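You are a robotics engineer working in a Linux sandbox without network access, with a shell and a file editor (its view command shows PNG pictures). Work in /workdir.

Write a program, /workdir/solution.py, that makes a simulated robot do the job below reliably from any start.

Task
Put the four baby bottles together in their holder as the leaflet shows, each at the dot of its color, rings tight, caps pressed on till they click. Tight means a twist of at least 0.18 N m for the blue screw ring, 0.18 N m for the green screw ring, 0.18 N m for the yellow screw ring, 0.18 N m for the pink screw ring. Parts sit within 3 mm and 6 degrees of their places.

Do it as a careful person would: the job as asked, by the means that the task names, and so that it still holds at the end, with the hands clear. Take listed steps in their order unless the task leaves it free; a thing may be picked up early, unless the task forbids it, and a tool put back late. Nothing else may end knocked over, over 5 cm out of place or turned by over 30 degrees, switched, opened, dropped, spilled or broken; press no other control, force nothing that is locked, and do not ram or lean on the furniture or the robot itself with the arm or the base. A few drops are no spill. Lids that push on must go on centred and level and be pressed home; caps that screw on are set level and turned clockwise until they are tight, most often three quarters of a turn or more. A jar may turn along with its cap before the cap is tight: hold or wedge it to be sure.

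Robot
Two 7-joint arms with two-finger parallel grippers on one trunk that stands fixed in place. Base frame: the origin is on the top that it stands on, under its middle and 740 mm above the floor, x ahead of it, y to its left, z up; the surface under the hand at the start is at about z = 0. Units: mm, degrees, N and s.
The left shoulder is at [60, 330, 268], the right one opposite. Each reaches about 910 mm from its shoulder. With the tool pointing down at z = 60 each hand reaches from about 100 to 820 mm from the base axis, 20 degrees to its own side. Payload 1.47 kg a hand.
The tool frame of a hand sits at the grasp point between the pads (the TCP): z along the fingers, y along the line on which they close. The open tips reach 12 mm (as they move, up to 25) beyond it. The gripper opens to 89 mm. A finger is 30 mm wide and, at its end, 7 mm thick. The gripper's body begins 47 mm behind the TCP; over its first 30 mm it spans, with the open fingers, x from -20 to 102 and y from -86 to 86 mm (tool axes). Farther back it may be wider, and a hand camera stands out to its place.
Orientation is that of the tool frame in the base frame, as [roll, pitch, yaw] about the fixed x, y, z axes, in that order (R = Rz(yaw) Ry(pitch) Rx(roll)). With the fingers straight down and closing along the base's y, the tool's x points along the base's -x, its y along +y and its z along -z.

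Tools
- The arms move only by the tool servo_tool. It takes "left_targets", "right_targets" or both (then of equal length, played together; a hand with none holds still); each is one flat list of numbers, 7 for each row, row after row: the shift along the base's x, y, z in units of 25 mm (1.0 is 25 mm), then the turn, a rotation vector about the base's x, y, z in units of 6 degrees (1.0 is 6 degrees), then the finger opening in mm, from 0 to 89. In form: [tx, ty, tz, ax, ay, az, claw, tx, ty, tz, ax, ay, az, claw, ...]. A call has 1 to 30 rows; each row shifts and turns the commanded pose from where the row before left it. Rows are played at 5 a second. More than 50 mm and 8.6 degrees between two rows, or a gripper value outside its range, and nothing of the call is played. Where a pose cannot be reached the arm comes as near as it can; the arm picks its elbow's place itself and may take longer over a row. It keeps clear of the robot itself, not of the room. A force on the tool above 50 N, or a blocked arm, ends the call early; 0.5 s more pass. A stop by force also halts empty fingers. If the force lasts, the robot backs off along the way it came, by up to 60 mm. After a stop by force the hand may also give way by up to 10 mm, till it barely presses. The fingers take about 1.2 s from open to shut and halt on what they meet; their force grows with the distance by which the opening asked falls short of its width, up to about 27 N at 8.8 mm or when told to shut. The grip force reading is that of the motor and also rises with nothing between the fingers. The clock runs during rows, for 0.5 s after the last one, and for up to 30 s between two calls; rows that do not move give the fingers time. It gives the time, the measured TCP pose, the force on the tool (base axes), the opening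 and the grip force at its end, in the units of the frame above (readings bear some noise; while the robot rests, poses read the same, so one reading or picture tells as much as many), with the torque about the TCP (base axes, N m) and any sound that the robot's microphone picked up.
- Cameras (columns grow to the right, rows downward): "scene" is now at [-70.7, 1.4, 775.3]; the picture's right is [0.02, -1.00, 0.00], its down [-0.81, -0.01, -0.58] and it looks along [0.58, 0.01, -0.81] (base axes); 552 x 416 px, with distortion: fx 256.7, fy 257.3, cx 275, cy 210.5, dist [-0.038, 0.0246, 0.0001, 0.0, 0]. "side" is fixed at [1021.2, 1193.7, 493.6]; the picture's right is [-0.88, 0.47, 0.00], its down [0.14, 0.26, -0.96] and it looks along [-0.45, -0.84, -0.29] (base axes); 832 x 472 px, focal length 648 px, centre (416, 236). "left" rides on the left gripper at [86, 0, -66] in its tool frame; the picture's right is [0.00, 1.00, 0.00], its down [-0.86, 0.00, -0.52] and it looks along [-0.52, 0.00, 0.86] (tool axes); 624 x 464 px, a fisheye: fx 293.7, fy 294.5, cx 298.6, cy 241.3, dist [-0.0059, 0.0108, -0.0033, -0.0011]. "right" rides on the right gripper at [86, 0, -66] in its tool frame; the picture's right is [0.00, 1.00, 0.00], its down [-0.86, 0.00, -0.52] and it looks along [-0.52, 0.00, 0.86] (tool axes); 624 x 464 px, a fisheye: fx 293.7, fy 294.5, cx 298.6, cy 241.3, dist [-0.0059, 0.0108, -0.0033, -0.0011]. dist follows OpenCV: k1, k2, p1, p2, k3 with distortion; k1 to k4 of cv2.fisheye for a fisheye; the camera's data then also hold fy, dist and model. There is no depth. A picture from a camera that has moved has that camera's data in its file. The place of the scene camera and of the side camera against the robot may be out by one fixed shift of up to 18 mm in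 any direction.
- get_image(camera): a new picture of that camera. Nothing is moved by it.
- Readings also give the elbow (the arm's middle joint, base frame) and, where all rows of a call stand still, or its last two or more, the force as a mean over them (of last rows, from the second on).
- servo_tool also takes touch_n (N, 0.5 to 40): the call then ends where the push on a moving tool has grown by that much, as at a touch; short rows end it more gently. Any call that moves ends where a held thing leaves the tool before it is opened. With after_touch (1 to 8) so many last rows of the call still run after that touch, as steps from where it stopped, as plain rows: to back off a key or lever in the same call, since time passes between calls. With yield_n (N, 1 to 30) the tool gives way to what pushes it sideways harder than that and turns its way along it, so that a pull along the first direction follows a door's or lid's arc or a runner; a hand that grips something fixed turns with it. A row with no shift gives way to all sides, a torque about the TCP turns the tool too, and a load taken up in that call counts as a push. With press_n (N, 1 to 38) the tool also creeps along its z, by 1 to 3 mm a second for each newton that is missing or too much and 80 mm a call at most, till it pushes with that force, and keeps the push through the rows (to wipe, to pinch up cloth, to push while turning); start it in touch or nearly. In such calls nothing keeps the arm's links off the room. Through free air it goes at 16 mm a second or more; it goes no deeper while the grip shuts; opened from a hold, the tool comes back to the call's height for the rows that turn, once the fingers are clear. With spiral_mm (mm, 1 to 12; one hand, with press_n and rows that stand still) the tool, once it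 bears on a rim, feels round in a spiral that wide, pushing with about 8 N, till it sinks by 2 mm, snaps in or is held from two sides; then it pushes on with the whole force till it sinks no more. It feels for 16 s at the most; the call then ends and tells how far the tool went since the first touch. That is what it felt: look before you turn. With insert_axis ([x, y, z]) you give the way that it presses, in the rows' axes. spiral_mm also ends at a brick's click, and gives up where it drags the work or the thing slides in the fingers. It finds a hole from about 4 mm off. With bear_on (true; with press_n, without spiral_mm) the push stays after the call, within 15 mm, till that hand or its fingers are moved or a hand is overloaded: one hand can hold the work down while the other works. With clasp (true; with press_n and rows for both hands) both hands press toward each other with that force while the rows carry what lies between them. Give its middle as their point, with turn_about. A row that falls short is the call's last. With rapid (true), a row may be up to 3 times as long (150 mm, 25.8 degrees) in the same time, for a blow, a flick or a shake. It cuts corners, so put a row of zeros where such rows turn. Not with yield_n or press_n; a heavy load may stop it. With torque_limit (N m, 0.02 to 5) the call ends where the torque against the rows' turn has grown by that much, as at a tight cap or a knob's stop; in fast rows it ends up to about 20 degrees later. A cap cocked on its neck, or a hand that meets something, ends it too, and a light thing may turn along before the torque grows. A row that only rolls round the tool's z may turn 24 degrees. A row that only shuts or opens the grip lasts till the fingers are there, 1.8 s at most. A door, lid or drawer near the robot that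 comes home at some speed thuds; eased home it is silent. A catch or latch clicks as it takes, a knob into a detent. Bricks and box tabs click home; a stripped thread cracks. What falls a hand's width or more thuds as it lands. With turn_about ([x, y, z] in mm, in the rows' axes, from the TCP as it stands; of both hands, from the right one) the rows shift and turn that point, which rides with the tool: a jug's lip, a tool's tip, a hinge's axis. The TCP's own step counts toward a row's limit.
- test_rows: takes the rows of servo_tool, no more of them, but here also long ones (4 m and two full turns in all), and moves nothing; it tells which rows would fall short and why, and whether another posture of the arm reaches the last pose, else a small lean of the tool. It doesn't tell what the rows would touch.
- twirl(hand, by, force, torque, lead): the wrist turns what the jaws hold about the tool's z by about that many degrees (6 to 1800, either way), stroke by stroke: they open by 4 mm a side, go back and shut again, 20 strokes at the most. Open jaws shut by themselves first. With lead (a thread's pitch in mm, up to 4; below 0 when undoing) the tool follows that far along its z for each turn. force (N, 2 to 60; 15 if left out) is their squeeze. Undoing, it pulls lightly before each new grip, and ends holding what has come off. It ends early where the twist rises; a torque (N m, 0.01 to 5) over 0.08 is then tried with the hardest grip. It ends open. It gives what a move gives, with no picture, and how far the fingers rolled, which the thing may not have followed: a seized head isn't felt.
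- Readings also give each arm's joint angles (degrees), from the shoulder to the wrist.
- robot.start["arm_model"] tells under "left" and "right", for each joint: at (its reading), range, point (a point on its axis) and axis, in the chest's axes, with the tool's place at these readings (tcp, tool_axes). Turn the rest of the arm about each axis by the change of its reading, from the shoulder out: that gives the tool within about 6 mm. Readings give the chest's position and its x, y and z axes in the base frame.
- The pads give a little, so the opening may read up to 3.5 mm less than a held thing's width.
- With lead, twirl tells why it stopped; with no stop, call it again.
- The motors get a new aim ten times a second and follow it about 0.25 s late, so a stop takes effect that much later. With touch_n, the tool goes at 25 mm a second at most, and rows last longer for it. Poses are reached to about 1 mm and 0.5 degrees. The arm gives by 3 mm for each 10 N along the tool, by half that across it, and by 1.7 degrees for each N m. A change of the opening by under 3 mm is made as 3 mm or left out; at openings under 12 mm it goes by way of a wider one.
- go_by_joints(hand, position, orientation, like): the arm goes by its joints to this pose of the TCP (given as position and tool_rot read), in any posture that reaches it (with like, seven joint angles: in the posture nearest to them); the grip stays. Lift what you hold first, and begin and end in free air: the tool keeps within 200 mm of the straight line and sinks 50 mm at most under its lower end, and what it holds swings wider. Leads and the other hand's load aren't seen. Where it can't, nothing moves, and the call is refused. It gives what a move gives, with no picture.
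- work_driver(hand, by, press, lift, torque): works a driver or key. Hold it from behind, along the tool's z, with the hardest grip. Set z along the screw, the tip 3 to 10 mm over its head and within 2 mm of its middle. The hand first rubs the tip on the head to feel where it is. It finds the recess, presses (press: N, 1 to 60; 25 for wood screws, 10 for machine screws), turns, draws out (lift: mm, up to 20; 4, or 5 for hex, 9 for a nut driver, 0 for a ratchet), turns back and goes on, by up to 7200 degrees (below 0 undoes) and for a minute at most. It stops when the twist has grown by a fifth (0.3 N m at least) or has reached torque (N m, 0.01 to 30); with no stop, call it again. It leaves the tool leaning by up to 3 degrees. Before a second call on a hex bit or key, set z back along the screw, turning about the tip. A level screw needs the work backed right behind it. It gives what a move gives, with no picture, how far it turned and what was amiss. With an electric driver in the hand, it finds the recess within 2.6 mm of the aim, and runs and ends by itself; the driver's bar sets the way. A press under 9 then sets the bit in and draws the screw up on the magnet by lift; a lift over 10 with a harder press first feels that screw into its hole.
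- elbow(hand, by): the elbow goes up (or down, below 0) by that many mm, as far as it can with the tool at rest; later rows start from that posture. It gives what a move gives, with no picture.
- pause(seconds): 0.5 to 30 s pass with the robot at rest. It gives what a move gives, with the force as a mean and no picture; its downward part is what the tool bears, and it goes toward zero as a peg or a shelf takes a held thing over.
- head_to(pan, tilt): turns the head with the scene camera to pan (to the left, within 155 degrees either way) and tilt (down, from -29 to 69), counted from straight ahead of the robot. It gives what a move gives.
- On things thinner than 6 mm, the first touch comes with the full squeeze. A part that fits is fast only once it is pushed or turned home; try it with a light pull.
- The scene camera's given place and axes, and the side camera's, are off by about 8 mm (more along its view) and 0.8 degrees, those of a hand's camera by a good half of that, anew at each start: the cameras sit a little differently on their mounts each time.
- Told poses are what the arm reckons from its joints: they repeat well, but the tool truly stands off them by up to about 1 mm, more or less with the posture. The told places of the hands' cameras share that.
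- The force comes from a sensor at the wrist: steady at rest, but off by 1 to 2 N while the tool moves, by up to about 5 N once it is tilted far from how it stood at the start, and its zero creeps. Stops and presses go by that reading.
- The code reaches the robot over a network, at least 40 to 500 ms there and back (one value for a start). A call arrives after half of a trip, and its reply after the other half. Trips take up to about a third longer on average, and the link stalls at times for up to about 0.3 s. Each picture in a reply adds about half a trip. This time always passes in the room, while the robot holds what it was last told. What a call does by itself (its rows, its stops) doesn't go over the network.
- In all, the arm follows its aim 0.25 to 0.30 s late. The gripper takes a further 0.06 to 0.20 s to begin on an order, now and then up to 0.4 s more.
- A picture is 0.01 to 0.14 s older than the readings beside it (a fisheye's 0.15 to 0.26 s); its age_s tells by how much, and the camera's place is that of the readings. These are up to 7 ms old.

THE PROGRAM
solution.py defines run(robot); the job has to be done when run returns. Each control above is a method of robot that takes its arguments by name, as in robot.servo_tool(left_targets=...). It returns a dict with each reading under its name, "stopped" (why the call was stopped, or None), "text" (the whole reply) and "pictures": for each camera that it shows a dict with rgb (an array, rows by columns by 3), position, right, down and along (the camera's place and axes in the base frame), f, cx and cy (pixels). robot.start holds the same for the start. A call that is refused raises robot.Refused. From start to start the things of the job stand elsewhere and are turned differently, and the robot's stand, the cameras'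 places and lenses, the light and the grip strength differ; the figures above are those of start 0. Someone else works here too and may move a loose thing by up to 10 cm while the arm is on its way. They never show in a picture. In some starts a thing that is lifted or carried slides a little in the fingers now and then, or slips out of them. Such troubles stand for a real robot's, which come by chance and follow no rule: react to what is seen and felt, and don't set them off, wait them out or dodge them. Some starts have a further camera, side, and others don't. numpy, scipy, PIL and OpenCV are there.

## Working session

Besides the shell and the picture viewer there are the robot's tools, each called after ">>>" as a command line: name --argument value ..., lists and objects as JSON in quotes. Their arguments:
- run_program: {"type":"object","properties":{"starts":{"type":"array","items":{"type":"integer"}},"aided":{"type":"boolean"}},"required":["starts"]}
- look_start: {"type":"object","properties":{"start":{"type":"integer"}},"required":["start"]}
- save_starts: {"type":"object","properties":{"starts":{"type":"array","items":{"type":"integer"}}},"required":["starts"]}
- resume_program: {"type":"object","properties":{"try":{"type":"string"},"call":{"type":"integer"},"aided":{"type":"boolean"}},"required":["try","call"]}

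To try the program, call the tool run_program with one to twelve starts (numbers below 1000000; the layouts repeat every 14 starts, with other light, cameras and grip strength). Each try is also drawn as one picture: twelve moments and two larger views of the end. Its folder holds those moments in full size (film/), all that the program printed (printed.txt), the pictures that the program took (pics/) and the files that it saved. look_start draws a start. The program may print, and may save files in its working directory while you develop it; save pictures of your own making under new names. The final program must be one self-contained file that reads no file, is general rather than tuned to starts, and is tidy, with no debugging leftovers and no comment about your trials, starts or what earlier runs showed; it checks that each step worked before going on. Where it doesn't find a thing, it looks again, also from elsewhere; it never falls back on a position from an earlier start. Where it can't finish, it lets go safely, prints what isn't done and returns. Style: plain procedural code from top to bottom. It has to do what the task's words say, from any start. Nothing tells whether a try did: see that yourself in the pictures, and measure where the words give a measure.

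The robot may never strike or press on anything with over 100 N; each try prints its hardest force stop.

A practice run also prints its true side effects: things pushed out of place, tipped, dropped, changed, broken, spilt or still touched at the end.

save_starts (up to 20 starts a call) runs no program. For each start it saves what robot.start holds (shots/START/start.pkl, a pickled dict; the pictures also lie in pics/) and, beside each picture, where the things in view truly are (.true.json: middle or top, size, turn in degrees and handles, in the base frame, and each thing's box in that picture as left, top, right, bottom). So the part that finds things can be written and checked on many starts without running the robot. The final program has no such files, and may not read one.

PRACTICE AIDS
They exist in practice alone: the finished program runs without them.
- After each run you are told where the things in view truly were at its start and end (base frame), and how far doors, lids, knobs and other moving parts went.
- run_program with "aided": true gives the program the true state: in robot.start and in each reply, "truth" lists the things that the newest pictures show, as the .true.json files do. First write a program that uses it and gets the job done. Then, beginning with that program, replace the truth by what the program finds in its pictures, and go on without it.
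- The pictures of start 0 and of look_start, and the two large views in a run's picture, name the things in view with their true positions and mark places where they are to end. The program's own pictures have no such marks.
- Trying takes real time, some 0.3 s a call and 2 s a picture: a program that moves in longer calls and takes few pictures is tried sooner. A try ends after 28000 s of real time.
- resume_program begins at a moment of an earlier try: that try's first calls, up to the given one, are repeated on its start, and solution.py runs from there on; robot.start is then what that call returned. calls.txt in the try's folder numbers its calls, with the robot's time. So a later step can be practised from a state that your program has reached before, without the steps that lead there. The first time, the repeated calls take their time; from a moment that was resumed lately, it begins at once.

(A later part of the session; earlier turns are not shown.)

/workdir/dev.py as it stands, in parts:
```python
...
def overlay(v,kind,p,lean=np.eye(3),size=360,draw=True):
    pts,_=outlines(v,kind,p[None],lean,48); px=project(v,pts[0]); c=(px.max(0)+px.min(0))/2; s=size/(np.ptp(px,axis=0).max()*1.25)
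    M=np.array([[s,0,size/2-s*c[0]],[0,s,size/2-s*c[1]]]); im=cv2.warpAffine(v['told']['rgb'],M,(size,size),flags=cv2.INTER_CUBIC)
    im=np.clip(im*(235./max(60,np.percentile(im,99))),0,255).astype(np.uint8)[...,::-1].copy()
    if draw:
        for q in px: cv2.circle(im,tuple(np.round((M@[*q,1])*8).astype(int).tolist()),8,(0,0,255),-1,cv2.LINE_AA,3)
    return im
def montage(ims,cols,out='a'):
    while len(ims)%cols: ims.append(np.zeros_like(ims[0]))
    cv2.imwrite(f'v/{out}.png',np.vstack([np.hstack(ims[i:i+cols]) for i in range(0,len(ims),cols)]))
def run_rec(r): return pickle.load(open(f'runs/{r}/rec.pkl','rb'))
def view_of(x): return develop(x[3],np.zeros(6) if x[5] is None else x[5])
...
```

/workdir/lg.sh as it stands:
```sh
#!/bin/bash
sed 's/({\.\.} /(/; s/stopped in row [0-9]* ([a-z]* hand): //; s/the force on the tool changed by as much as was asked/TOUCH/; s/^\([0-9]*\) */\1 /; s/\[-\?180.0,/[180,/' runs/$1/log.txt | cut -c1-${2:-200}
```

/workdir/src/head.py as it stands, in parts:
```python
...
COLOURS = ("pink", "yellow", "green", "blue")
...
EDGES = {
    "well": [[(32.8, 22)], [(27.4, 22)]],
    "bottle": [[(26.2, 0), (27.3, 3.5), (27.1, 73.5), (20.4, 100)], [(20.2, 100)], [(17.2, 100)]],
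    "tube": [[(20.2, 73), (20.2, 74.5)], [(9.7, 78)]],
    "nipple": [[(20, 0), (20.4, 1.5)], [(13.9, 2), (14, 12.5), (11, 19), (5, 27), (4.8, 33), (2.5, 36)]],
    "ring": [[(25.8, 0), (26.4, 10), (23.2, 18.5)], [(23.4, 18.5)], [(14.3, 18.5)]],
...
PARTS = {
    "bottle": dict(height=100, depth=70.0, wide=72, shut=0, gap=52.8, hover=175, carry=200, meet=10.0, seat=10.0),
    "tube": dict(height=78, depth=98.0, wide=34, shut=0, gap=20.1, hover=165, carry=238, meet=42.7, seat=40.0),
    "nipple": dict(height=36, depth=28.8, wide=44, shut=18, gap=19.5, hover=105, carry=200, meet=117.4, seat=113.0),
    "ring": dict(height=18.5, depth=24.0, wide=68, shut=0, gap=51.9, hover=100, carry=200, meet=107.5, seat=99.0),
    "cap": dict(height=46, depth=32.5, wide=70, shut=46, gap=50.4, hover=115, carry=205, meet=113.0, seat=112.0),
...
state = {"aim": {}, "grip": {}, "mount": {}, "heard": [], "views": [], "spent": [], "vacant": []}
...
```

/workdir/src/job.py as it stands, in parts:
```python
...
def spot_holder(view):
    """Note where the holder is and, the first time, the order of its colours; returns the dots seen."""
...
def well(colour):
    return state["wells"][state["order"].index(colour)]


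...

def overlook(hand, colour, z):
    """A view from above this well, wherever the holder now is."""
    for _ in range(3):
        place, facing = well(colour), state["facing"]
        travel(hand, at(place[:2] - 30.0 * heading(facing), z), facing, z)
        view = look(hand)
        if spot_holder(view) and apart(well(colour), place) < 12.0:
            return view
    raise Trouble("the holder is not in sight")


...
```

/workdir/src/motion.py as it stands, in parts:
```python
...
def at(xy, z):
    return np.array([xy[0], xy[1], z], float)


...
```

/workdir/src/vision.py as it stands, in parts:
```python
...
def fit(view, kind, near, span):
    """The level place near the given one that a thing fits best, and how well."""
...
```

```bash
cd /workdir; ./lg.sh 022_start3 | grep "\.ease" | sed -n 1,9p; cat > t8.py <<'E'
from dev import *
R=run_rec('022_start3'); ims=[]
EDGES['body']=[[(27.1,30),(27.1,73.5)]]
EDGES['rim']=[[(32.8,22)]]
for i,x in enumerate(R):
    if 'overlook' not in x[0] or x[1][0]=='bottle' and 'set_on' in x[0]: continue
    v=view_of(x); state['order']=COLOURS; spot_holder(v); kind,c=x[1]; w=well(c); names=list(PARTS); k=names[names.index(kind)-('set_on' in x[0])]
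    if c not in('blue','pink'): continue
    o=[]
    for kk,z in ((k,PARTS[k]['seat']),('body',10),('well',10)):
        p,s=fit(v,kk,at(w,z),3); o+=[kk,(p-w)[:2],round(s,2)]
        if kk==k and k!='bottle' and (c=='blue' or k=='nipple'): ims.append(overlay(v,k,p,size=300))
    print(i,x[1],x[2],w[:2],*o)
montage(ims,4)
E
python3 t8.py
```

```text
221 .ease [444.4,-128.0,137.8] [180,0.2,-1.2] F [-0.2,-0.5,0.4] Mz 0.01 g 20.10 28.00  
260 .ease [445.8,-44.6,137.9] [179.9,0.0,-1.2] F [0.1,0.1,0.3] Mz 0.01 g 20.10 28.00  
302 .ease [448.8,41.1,137.7] [179.9,0.1,-0.9] F [-0.5,-0.4,2.1] Mz 0.01 g 20.10 28.10  
344 .ease [449.4,124.9,137.8] [179.8,0.2,-1.2] F [-0.1,-0.2,0.2] Mz 0.01 g 20.10 28.00  
505 .ease [442.6,-127.6,130.7] [-179.8,0.2,-130.1] F [1.4,-0.6,-0.4] Mz 0.01 g 51.90 26.80  
525 .ease [443.5,-127.5,148.1] [180,-0.1,-130.2] F [0.2,-0.2,2.1] Mz 0.01 g 25.20 28.20 the held thing left the tool 
546 .ease [443.1,-128.3,150.2] [179.9,-0.1,-129.9] F [0.2,-0.2,0.5] Mz 0.01 g 27.30 28.40  
608 .ease [442.1,-43.3,131.7] [-179.6,-0.1,-124.4] F [2.2,-0.1,-0.3] Mz 0.00 g 53.70 27.00  
629 .ease [443.4,-42.8,148.1] [-179.6,0.3,-124.2] F [0.5,0.9,2.4] Mz -0.04 g 24.90 27.20 the held thing left the tool 
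14 ('bottle', 'blue') right [ 444.37 -128.39] bottle [0.  0.4] 1.32 body [0.6 0.4] 0.95 well [-0.4  0.4] 0.8
26 ('bottle', 'pink') right [450.5  126.12] bottle [-0.2 -0.8] 1.29 body [ 1.6 -1.4] 1.07 well [-0.2  0.4] 0.78
29 ('tube', 'blue') right [ 444.7  -128.15] bottle [0.  0.4] 1.3 body [-3.   0.6] 1.02 well [-0.4  0. ] 0.84
30 ('tube', 'blue') right [ 444.67 -128.17] tube [-0.2  0.2] 1.52 body [ 2.2 -0.6] 0.97 well [ 1.2 -0.8] 0.52
41 ('tube', 'pink') right [450.4  126.04] bottle [ 0.  -0.8] 1.3 body [-0.4 -0.8] 1.17 well [0.2 1.2] 0.74
42 ('tube', 'pink') right [450.13 126.09] tube [-1.2 -1.4] 1.46 body [ 1.8 -1. ] 0.96 well [0.2 0. ] 0.46
45 ('nipple', 'blue') left [ 446.79 -127.76] tube [-0.2  0.2] 1.49 body [ 2.2 -0.8] 0.93 well [-0.4  0.2] 0.58
46 ('nipple', 'blue') left [ 446.53 -127.81] nipple [-1.   0.2] 1.42 body [0.2 0.6] 0.79 well [-0.2  0. ] 0.53
57 ('nipple', 'pink') left [452.77 127.11] tube [-1.4 -1.4] 1.47 body [ 2.4 -0.6] 0.95 well [0.8 0.8] 0.57
58 ('nipple', 'pink') left [452.64 127.15] nipple [-2.2 -1. ] 1.4 body [ 2.6 -0.4] 0.83 well [0.8 0.8] 0.52
61 ('ring', 'blue') left [ 446.77 -127.67] nipple [-1.   0.4] 1.36 body [0.2 0.6] 0.86 well [ 1.2 -0.8] 0.45
62 ('ring', 'blue') left [ 443.09 -127.31] ring [-2.4 -0.4] 0.93 body [0.8 0. ] 0.62 well [0. 0.] 0.55
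```

View /workdir/v/a.png

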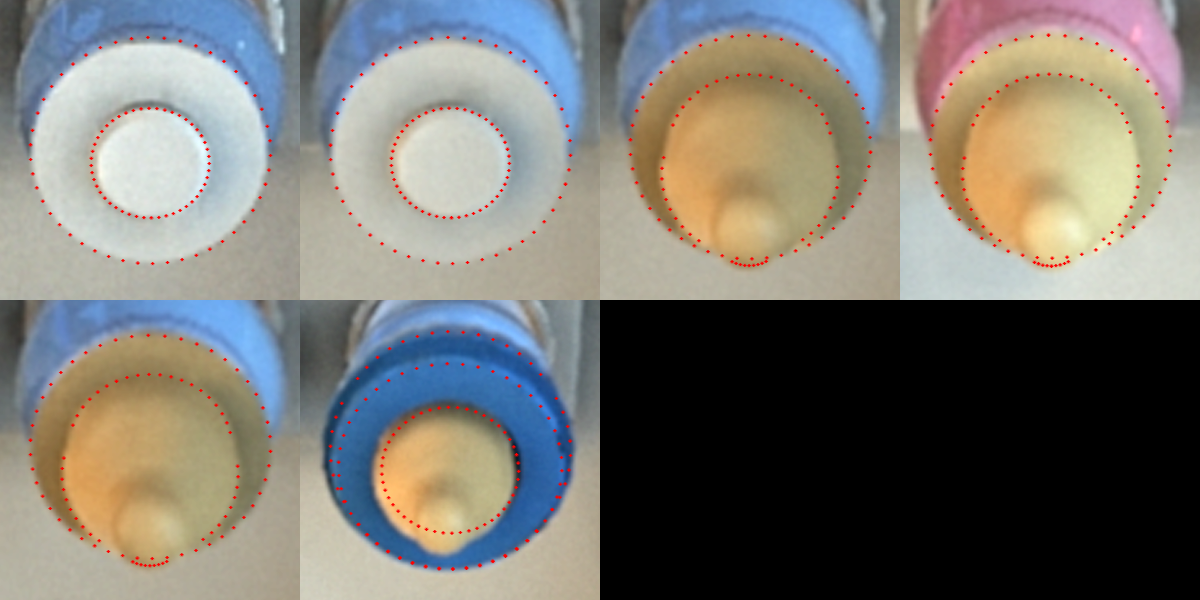

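```bash
cd /workdir && cat src/head.py src/motion.py
```

```text
"""Assemble four baby bottles in their holder: bottles, vent tubes, nipples, rings, caps."""
import itertools

import cv2
import numpy as np
from scipy.optimize import least_squares, minimize
from scipy.spatial.transform import Rotation

HANDS = ("left", "right")
SIDE = {"left": 1, "right": -1}
SHOULDER = {"left": np.array([60.0, 330.0, 268.0]), "right": np.array([60.0, -330.0, 268.0])}
UP = np.array([0.0, 0.0, 1.0])
OPEN = 88.0
PARK_Z = 320.0
SAFE_Z = 200.0
REACH = 700.0

COLOURS = ("pink", "yellow", "green", "blue")
# Hue (from, to) and saturation (from, to) of each tint, after white balance.
TINTS = {"pink": (-60, 10, 0.2, 9), "yellow": (43, 70, 0.5, 9), "green": (80, 165, 0.2, 9), "blue": (190, 240, 0.22, 9),
         "cream": (28, 65, 0.12, 0.65), "white": (-60, 300, 0, 0.28)}
# The edges that a round thing shows from above. Each is the outline round some circles (radius, height over its foot).
EDGES = {
    "well": [[(32.8, 22)], [(27.4, 22)]],
    "bottle": [[(26.2, 0), (27.3, 3.5), (27.1, 73.5), (20.4, 100)], [(20.2, 100)], [(17.2, 100)]],
    "tube": [[(20.2, 73), (20.2, 74.5)], [(9.7, 78)]],
    "nipple": [[(20, 0), (20.4, 1.5)], [(13.9, 2), (14, 12.5), (11, 19), (5, 27), (4.8, 33), (2.5, 36)]],
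    "ring": [[(25.8, 0), (26.4, 10), (23.2, 18.5)], [(23.4, 18.5)], [(14.3, 18.5)]],
    "cap": [[(26, 0), (26.7, 19), (25, 29), (20.5, 38.5), (15.5, 44), (6, 46)]],
}
# A circle (radius, height) on which a thing shows its tint.
SKIN = {"bottle": (22, 80), "tube": (13, 73), "nipple": (7, 12), "ring": (19, 18), "cap": (12, 30)}
PLATE_Z = 10.0
DOT_RADIUS = 7.0
DOT_Z = 10.8
DOT_PITCH = 84.7
DOT_TO_WELL = 41.6
# The parts in the leaflet's order. height: foot to top; depth: foot to TCP in the grip; wide, shut: openings asked
# before and in the grip; gap: opening that results; hover, carry: TCP heights; meet, seat: height of the foot where
# the part first bears on the one below, and where it ends.
PARTS = {
    "bottle": dict(height=100, depth=70.0, wide=72, shut=0, gap=52.8, hover=175, carry=200, meet=10.0, seat=10.0),
    "tube": dict(height=78, depth=98.0, wide=34, shut=0, gap=20.1, hover=165, carry=238, meet=42.7, seat=40.0),
    "nipple": dict(height=36, depth=28.8, wide=44, shut=18, gap=19.5, hover=105, carry=200, meet=117.4, seat=113.0),
    "ring": dict(height=18.5, depth=24.0, wide=68, shut=0, gap=51.9, hover=100, carry=200, meet=107.5, seat=99.0),
    "cap": dict(height=46, depth=32.5, wide=70, shut=46, gap=50.4, hover=115, carry=205, meet=113.0, seat=112.0),
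}
FIRM = 40.0

state = {"aim": {}, "grip": {}, "mount": {}, "heard": [], "views": [], "spent": [], "vacant": []}


class Trouble(Exception):
    """A step did not go as it should."""


# ---------------------------------------------------------------- moving the arms

def turn(vector):
    """Rotation matrix of a rotation vector in degrees."""
    return Rotation.from_rotvec(np.radians(vector)).as_matrix()


def upright(yaw):
    """Tool orientation with the fingers down and the camera toward the given bearing."""
    return turn(yaw * UP) @ np.diag([1.0, -1.0, -1.0])


def bearing(vector):
    return np.degrees(np.arctan2(vector[1], vector[0]))


def heading(angle):
    return np.array([np.cos(np.radians(angle)), np.sin(np.radians(angle))])


def wrap(angle):
    return (angle + 180.0) % 360.0 - 180.0


def at(xy, z):
    return np.array([xy[0], xy[1], z], float)


def apart(one, other):
    """Level distance between places."""
    return np.linalg.norm(one[..., :2] - other[..., :2], axis=-1)


def reading(hand, name):
    return np.array(state["last"][f"{hand}_{name}"], float)


def pose(hand):
    return reading(hand, "position"), Rotation.from_euler("xyz", reading(hand, "tool_rot"), degrees=True).as_matrix()


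def tip(gap):
    """How far the fingertips reach beyond the TCP at this opening."""
    return np.sqrt(55.0 ** 2 - (gap / 2 - 9.0) ** 2) - 30.0


def play(hand, poses, **options):
    """Lead the commanded pose through poses, one row each. Returns why it stopped, or None."""
    rows = []
    for position, rotation in poses:
        before, facing = state["aim"][hand]
        spin = np.degrees(Rotation.from_matrix(rotation @ facing.T).as_rotvec())
        rows.append([*(position - before) / 25.0, *spin / 6.0, state["grip"][hand]])
        state["aim"][hand] = position, rotation
    for first in range(0, len(rows), 30):
        targets = [float(value) for row in rows[first:first + 30] for value in row]
        state["last"] = state["robot"].servo_tool(**{f"{hand}_targets": targets}, **options)
        state["heard"] += [line for line in state["last"]["text"].split("\n") if line.startswith("heard")]
        if state["last"]["stopped"]:
            state["aim"][hand] = pose(hand)
            return state["last"]["stopped"]
    return None


def line(hand, position, rotation=None, step=30.0, rest=0):
    """Poses along the straight way from the commanded pose, and some at rest at its end."""
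    start, facing = state["aim"][hand]
    rotation = facing if rotation is None else rotation
    spin = np.degrees(Rotation.from_matrix(rotation @ facing.T).as_rotvec())
    count = int(max(np.linalg.norm(position - start) / step, np.linalg.norm(spin) / 8.0)) + 1
    shares = np.minimum(np.arange(1, count + rest + 1) / count, 1.0)
    return [(start + (position - start) * share, turn(spin * share) @ facing) for share in shares]


def move(hand, position, rotation=None, step=30.0, rest=0, **options):
    """Move straight through free air, making up for what the arm stood off its aim."""
    state["aim"][hand] = pose(hand)
    return play(hand, line(hand, position, rotation, step, rest), **options)


def travel(hand, position, yaw, height=SAFE_Z):
    """Rise, swing round the arm's own foot at a safe height, and sink to a place in free air."""
    start, facing = state["aim"][hand] = pose(hand)
    foot = SHOULDER[hand]
    wrist = SIDE[hand] * reading(hand, "joint angles")[6]
    angles = np.array([bearing(start - foot), bearing(position - foot)])
    radii = np.linalg.norm([(start - foot)[:2], (position - foot)[:2]], axis=1)
    yaws = angles + [wrist + wrap(bearing(facing[:, 0]) - angles[0] - wrist), wrap(yaw - angles[1])]
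    heights = np.maximum([start[2], position[2]], height)
    poses = line(hand, at(start, heights[0]), upright(yaws[0]), 40.0)
    length = np.linalg.norm([np.ptp(radii), np.ptp(heights), radii.max() * np.radians(np.ptp(angles))])
    count = int(max(length / 40.0, np.ptp(yaws) / 8.0)) + 1
    for share in np.arange(1, count + 1) / count:
        angle, radius, z, spin = (ends[0] + (ends[1] - ends[0]) * share for ends in (angles, radii, heights, yaws))
        poses.append((at(foot[:2] + radius * heading(angle), z), upright(spin)))
    count = int((heights[1] - position[2]) / 30.0) + 1
    poses += [(at(position, z), upright(yaw)) for z in np.linspace(heights[1], position[2], count + 1)[1:]]
    stopped = play(hand, poses + poses[-1:])
    missed = np.linalg.norm(reading(hand, "position") - position)
    if stopped or missed > 6.0:
        raise Trouble(f"the {hand} hand did not get to {position.round()}: {stopped or 'out of reach'}")


def fingers(hand, gap):
    """Open or shut the fingers; returns the opening that they come to."""
    state["grip"][hand] = gap
    play(hand, [state["aim"][hand]])
    return float(reading(hand, "finger_gap"))


def park(hand):
    place = SHOULDER[hand][:2] + 380.0 * heading(35.0 if hand == "left" else -10.0)
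    if np.linalg.norm(reading(hand, "position") - at(place, PARK_Z)) > 10.0:
        travel(hand, at(place, PARK_Z), 0.0, 260.0)


def sink(hand, goal, guard, slowly=0.0):
    """Go down to the goal, the last stretch slowly; True if the hand met something on the way."""
    rotation = state["aim"][hand][1]
    if slowly and move(hand, goal + slowly * UP, rotation, step=5.0, touch_n=guard):
        return True
    return bool(move(hand, goal, rotation, step=1.5 if slowly else 5.0, rest=1, touch_n=guard))


def rise(hand, z):
    position, rotation = pose(hand)
    return move(hand, at(position, max(z, position[2])), upright(bearing(rotation[:, 0])), step=20.0)


def give(hand):
    """How far the tool shifts (mm) and tilts (degrees) for each newton that pushes it up."""
    position, elbow = reading(hand, "position"), reading(hand, "elbow")
    wrist = position + at(76.0 * heading(bearing(elbow - position)), 247.0)
    shift, tilt = 0.28 * UP, np.zeros(3)
    for joint, softness in ((SHOULDER[hand], 1.04), (elbow, 0.77), (wrist, 3.64)):
        lever = (position - joint) / 1000.0
        bend = softness * np.cross(lever, UP)
        shift, tilt = shift + np.cross(bend, lever), tilt + np.degrees(bend / 1000.0)
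    return shift, tilt


def loaded(hand, position, yaw, force):
    """The aim that keeps the tool upright at this place while it pushes down with this force."""
    shift, tilt = give(hand)
    return position - force * shift, turn(-force * tilt) @ upright(yaw)


def press(hand, position, yaw, force, zero):
    """Push straight down from a place in touch; returns the place from which that push holds."""
    for goal in (force,) * 5 if force < 25.0 else (22.0, force, force, force, force):
        if play(hand, line(hand, *loaded(hand, position, yaw, goal), step=3.0, rest=2)):
            raise Trouble("the push was stopped")
        missing = goal - (reading(hand, "ft_force")[2] - zero)
        if goal == force and abs(missing) < 2.0:
            break
        position = position - np.clip(missing * give(hand)[0][2], -3.0, 3.0) * UP
    return position


def ease(hand, position, yaw):
    """Take the push off."""
    play(hand, line(hand, position, upright(yaw), step=5.0, rest=1))
```

```bash
cd /workdir && cat src/vision.py
```

```text
# ---------------------------------------------------------------- seeing

def mounted(view, mount):
    """The view with its camera shifted (mm) and turned (degrees) along the camera's own axes."""
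    told = view["told"]
    axes = Rotation.from_matrix(np.stack([told["right"], told["down"], told["along"]], 1)).as_matrix()
    return dict(view, eye=told["position"] + axes @ mount[:3], axes=axes @ turn(mount[3:]))


def develop(picture, mount):
    """A hand camera's picture with its tints and its field of edges (directions doubled, contrast evened out)."""
    light = np.log(cv2.GaussianBlur(picture["rgb"].astype(np.float32), (0, 0), 0.8) + 4.0)
    red, green, blue = np.moveaxis(light, -1, 0)
    chroma = red - (green + blue) / 2 + 0.866j * (green - blue)
    palest = light.min(-1)
    grey = chroma[palest >= np.percentile(palest, 75)]
    white = np.median(grey.real) + 1j * np.median(grey.imag)
    hue, depth = (np.angle(chroma - white, deg=True) + 60) % 360 - 60, np.abs(chroma - white)
    tints = {name: ((hue >= a) & (hue <= b) & (depth >= c) & (depth <= d) & (light.max(-1) > 3.3)).astype(np.float32)
             for name, (a, b, c, d) in TINTS.items()}
    light = np.dstack([light.mean(-1), chroma.real, chroma.imag]).astype(np.float32)
    slope = cv2.Scharr(light, -1, 1, 0) + 1j * cv2.Scharr(light, -1, 0, 1)
    edges = (slope ** 2) @ np.array([1.0, 0.5, 0.5], np.float32)
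    edges /= cv2.GaussianBlur(np.abs(edges), (0, 0), 2.0) + 3.0 * np.median(np.abs(edges[palest >= np.median(palest)]))
    return mounted({"told": picture, "tints": tints, "depth": depth, "edges": np.dstack([edges.real, edges.imag])}, mount)


def look(hand):
    picture = state["robot"].get_image(camera=hand)["pictures"][hand]
    return develop(picture, state["mount"].get(hand, np.zeros(6)))


def project(view, points):
    """Pixels of points given in the base frame."""
    lens = view["told"]
    x, y, z = np.moveaxis((points - view["eye"]) @ view["axes"], -1, 0)
    radial = np.hypot(x, y) + 1e-9
    angle = np.arctan2(radial, z)
    scale = angle * np.polyval([*lens["dist"][::-1], 1.0], angle ** 2) / radial
    return np.stack([lens["cx"] + lens["f"] * x * scale, lens["cy"] + lens["fy"] * y * scale], -1)


def unproject(view, pixels, z):
    """Points at the given height that show at these pixels."""
    lens = view["told"]
    x, y = (pixels[..., 0] - lens["cx"]) / lens["f"], (pixels[..., 1] - lens["cy"]) / lens["fy"]
    angle = radial = np.hypot(x, y) + 1e-9
    for _ in range(4):
        angle = radial / np.polyval([*lens["dist"][::-1], 1.0], angle ** 2)
    rays = np.stack([x / radial * np.sin(angle), y / radial * np.sin(angle), np.cos(angle)], -1) @ view["axes"].T
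    return view["eye"] + rays * ((z - view["eye"][2]) / np.minimum(rays[..., 2:], -1e-3))


def sample(image, pixels):
    return np.concatenate([cv2.remap(image, pixels[first:first + 30000].astype(np.float32), None, cv2.INTER_LINEAR)
                           for first in range(0, len(pixels), 30000)])


def spokes(count):
    return np.vstack([heading(np.arange(count) * 360.0 / count), np.zeros(count)]).T


def outlines(view, kind, places, lean, count):
    """Points on the edges of a thing at each of the places, and the edges' directions there."""
    outward, axis = spokes(count) @ lean.T, lean[:, 2]
    offsets = places - view["eye"]
    points = []
    for circles in EDGES[kind]:
        radii, heights = np.array(circles, float).T
        outer = (((offsets @ outward.T)[..., None] + radii) / (-(offsets @ axis)[:, None, None] - heights)).argmax(-1)
        points.append(places[:, None] + radii[outer, None] * outward + heights[outer, None] * axis)
    return np.concatenate(points, 1), np.tile(np.cross(axis, outward), (len(points), 1))


def match(view, kind, places, lean=np.eye(3), count=48):
    """How well the picture's edges follow those of a thing at each of the places: 0 by chance, over 1 at best."""
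    points, along = outlines(view, kind, places, lean, count)
    pixels = project(view, points)
    run = (project(view, points + 0.1 * along) - pixels) @ np.array([1.0, 1j])
    edges = sample(view["edges"], pixels) @ np.array([1.0, 1j])
    return -(edges * (run.conj() / np.abs(run)) ** 2).real.mean(1)


def tinted(view, kind, tint, places):
    """The share of a thing at each of the places that has this tint."""
    radius, height = SKIN[kind]
    return sample(view["tints"][tint], project(view, places[:, None] + radius * spokes(10) + height * UP)).mean(1)


def grid(middle, span, step):
    steps = np.arange(-(span // step), span // step + 1) * step
    return middle + np.stack(np.meshgrid(steps, steps, [0.0]), -1).reshape(-1, 3)


def fit(view, kind, near, span):
    """The level place near the given one that a thing fits best, and how well."""
    for step in (1.0, 0.2):
        places = grid(near, span, step)
        scores = match(view, kind, places)
        near, span = places[scores.argmax()], 1.1
    return near, scores.max()


def filled(view, kind, tint, place, lean=np.eye(3)):
    """How well the tint fills the outline of a thing at this place and keeps within it, from 0 to 1."""
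    pixels = project(view, outlines(view, kind, place[None], lean, 48)[0][0, :48])
    middle = (pixels.min(0) + pixels.max(0)) / 2
    sizes = np.array([0.2, 0.5, 0.82, 1.25])[:, None, None]
    core, half, brim, beyond = sample(view["tints"][tint], middle + sizes * (pixels - middle)).mean(1)
    inside = brim if kind in ("ring", "bottle") else brim * (core + half) / 2
    return np.sqrt(inside) * (1.0 - beyond if tint in COLOURS else 1.0)


def search(view, kind, tint, span=450.0, near=None):
    """The likeliest places of a thing that stands on a board, as (score, place), the best first."""
    step = (view["eye"][2] - PLATE_Z - SKIN[kind][1]) / 130.0
    places = grid(at(view["eye"] if near is None else near, PLATE_Z + (3.0 if kind == "tube" else 0)), span, step)
    places = places[tinted(view, kind, tint, places) > 0.45]
    found = []
    if len(places):
        scores = match(view, kind, places, count=16)
        while len(found) < 12 and scores.max() > 0.3:
            place, score = fit(view, kind, places[scores.argmax()], step)
            found.append((score * filled(view, kind, tint, place), place))
            scores[np.linalg.norm(places - place, axis=1) < 20.0] = 0.0
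    return sorted(found, key=lambda item: -item[0])


def fit_height(view, kind, near, heights):
    """Like fit, among these heights of the foot; the thing stays on the line of sight."""
    middle = near + SKIN[kind][1] * UP - view["eye"]
    return max((fit(view, kind, near + middle * (z - near[2]) / middle[2], 3.0) for z in heights), key=lambda item: item[1])


def fit_held(view, hand, kind):
    """Where the held thing's foot is in the tool frame, how far it leans about the closing line, and how well it fits."""
    position, rotation = pose(hand)
    below = PARTS[kind]["depth"] - 10.0

    def scores(pivots, tilt):
        lean = rotation @ turn([0.0, tilt, 0.0]) @ np.diag([1.0, -1.0, -1.0])
        return match(view, kind, position + pivots @ rotation.T - below * lean[:, 2], lean)

    pivots = np.array(list(itertools.product(np.arange(-12.0, 13.0), [0.0], np.arange(4.0, 28.0))))
    tilts = np.arange(-24.0, 25.0, 4.0)
    table = np.array([scores(pivots, tilt) for tilt in tilts])
    tilt, pivot = np.unravel_index(table.argmax(), table.shape)
    start = np.append(pivots[pivot], tilts[tilt])
    best = minimize(lambda guess: -scores(guess[None, :3], guess[3])[0], start, method="Nelder-Mead",
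                    options={"initial_simplex": start + np.vstack([np.zeros(4), np.eye(4)]), "xatol": 0.05, "fatol": 1e-3})
    unmoved = scores(state["foot"] - below * UP + np.array(list(itertools.product((-1.0, -0.5, 0.0, 0.5, 1.0), repeat=3))), 0.0).max()
    return best.x[:3] + below * turn([0.0, best.x[3], 0.0])[:, 2], best.x[3], -best.fun, unmoved


def dots(view):
    """Pixel and place of everything that looks like a dot on the holder, by colour."""
    found = {colour: [] for colour in COLOURS}
    for colour in COLOURS:
        count, labels, stats, _ = cv2.connectedComponentsWithStats(view["tints"][colour].astype(np.uint8))
        for label in np.flatnonzero((stats[:, 4] > 20) & (stats[:, 4] < 4000)):
            rows, columns = np.nonzero(labels == label)
            weights = view["depth"][rows, columns]
            core = weights > 0.55 * np.percentile(weights, 80)
            pixels = np.stack([columns, rows], 1)
            radii = 2 * np.sqrt(np.abs(np.linalg.eigvalsh(np.cov(unproject(view, pixels[core], DOT_Z)[:, :2].T))))
            if np.all(np.abs(radii - DOT_RADIUS) < 1.5):
                pixel = np.average(pixels, 0, weights)
                found[colour].append((pixel, unproject(view, pixel, DOT_Z)))
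    return found
```

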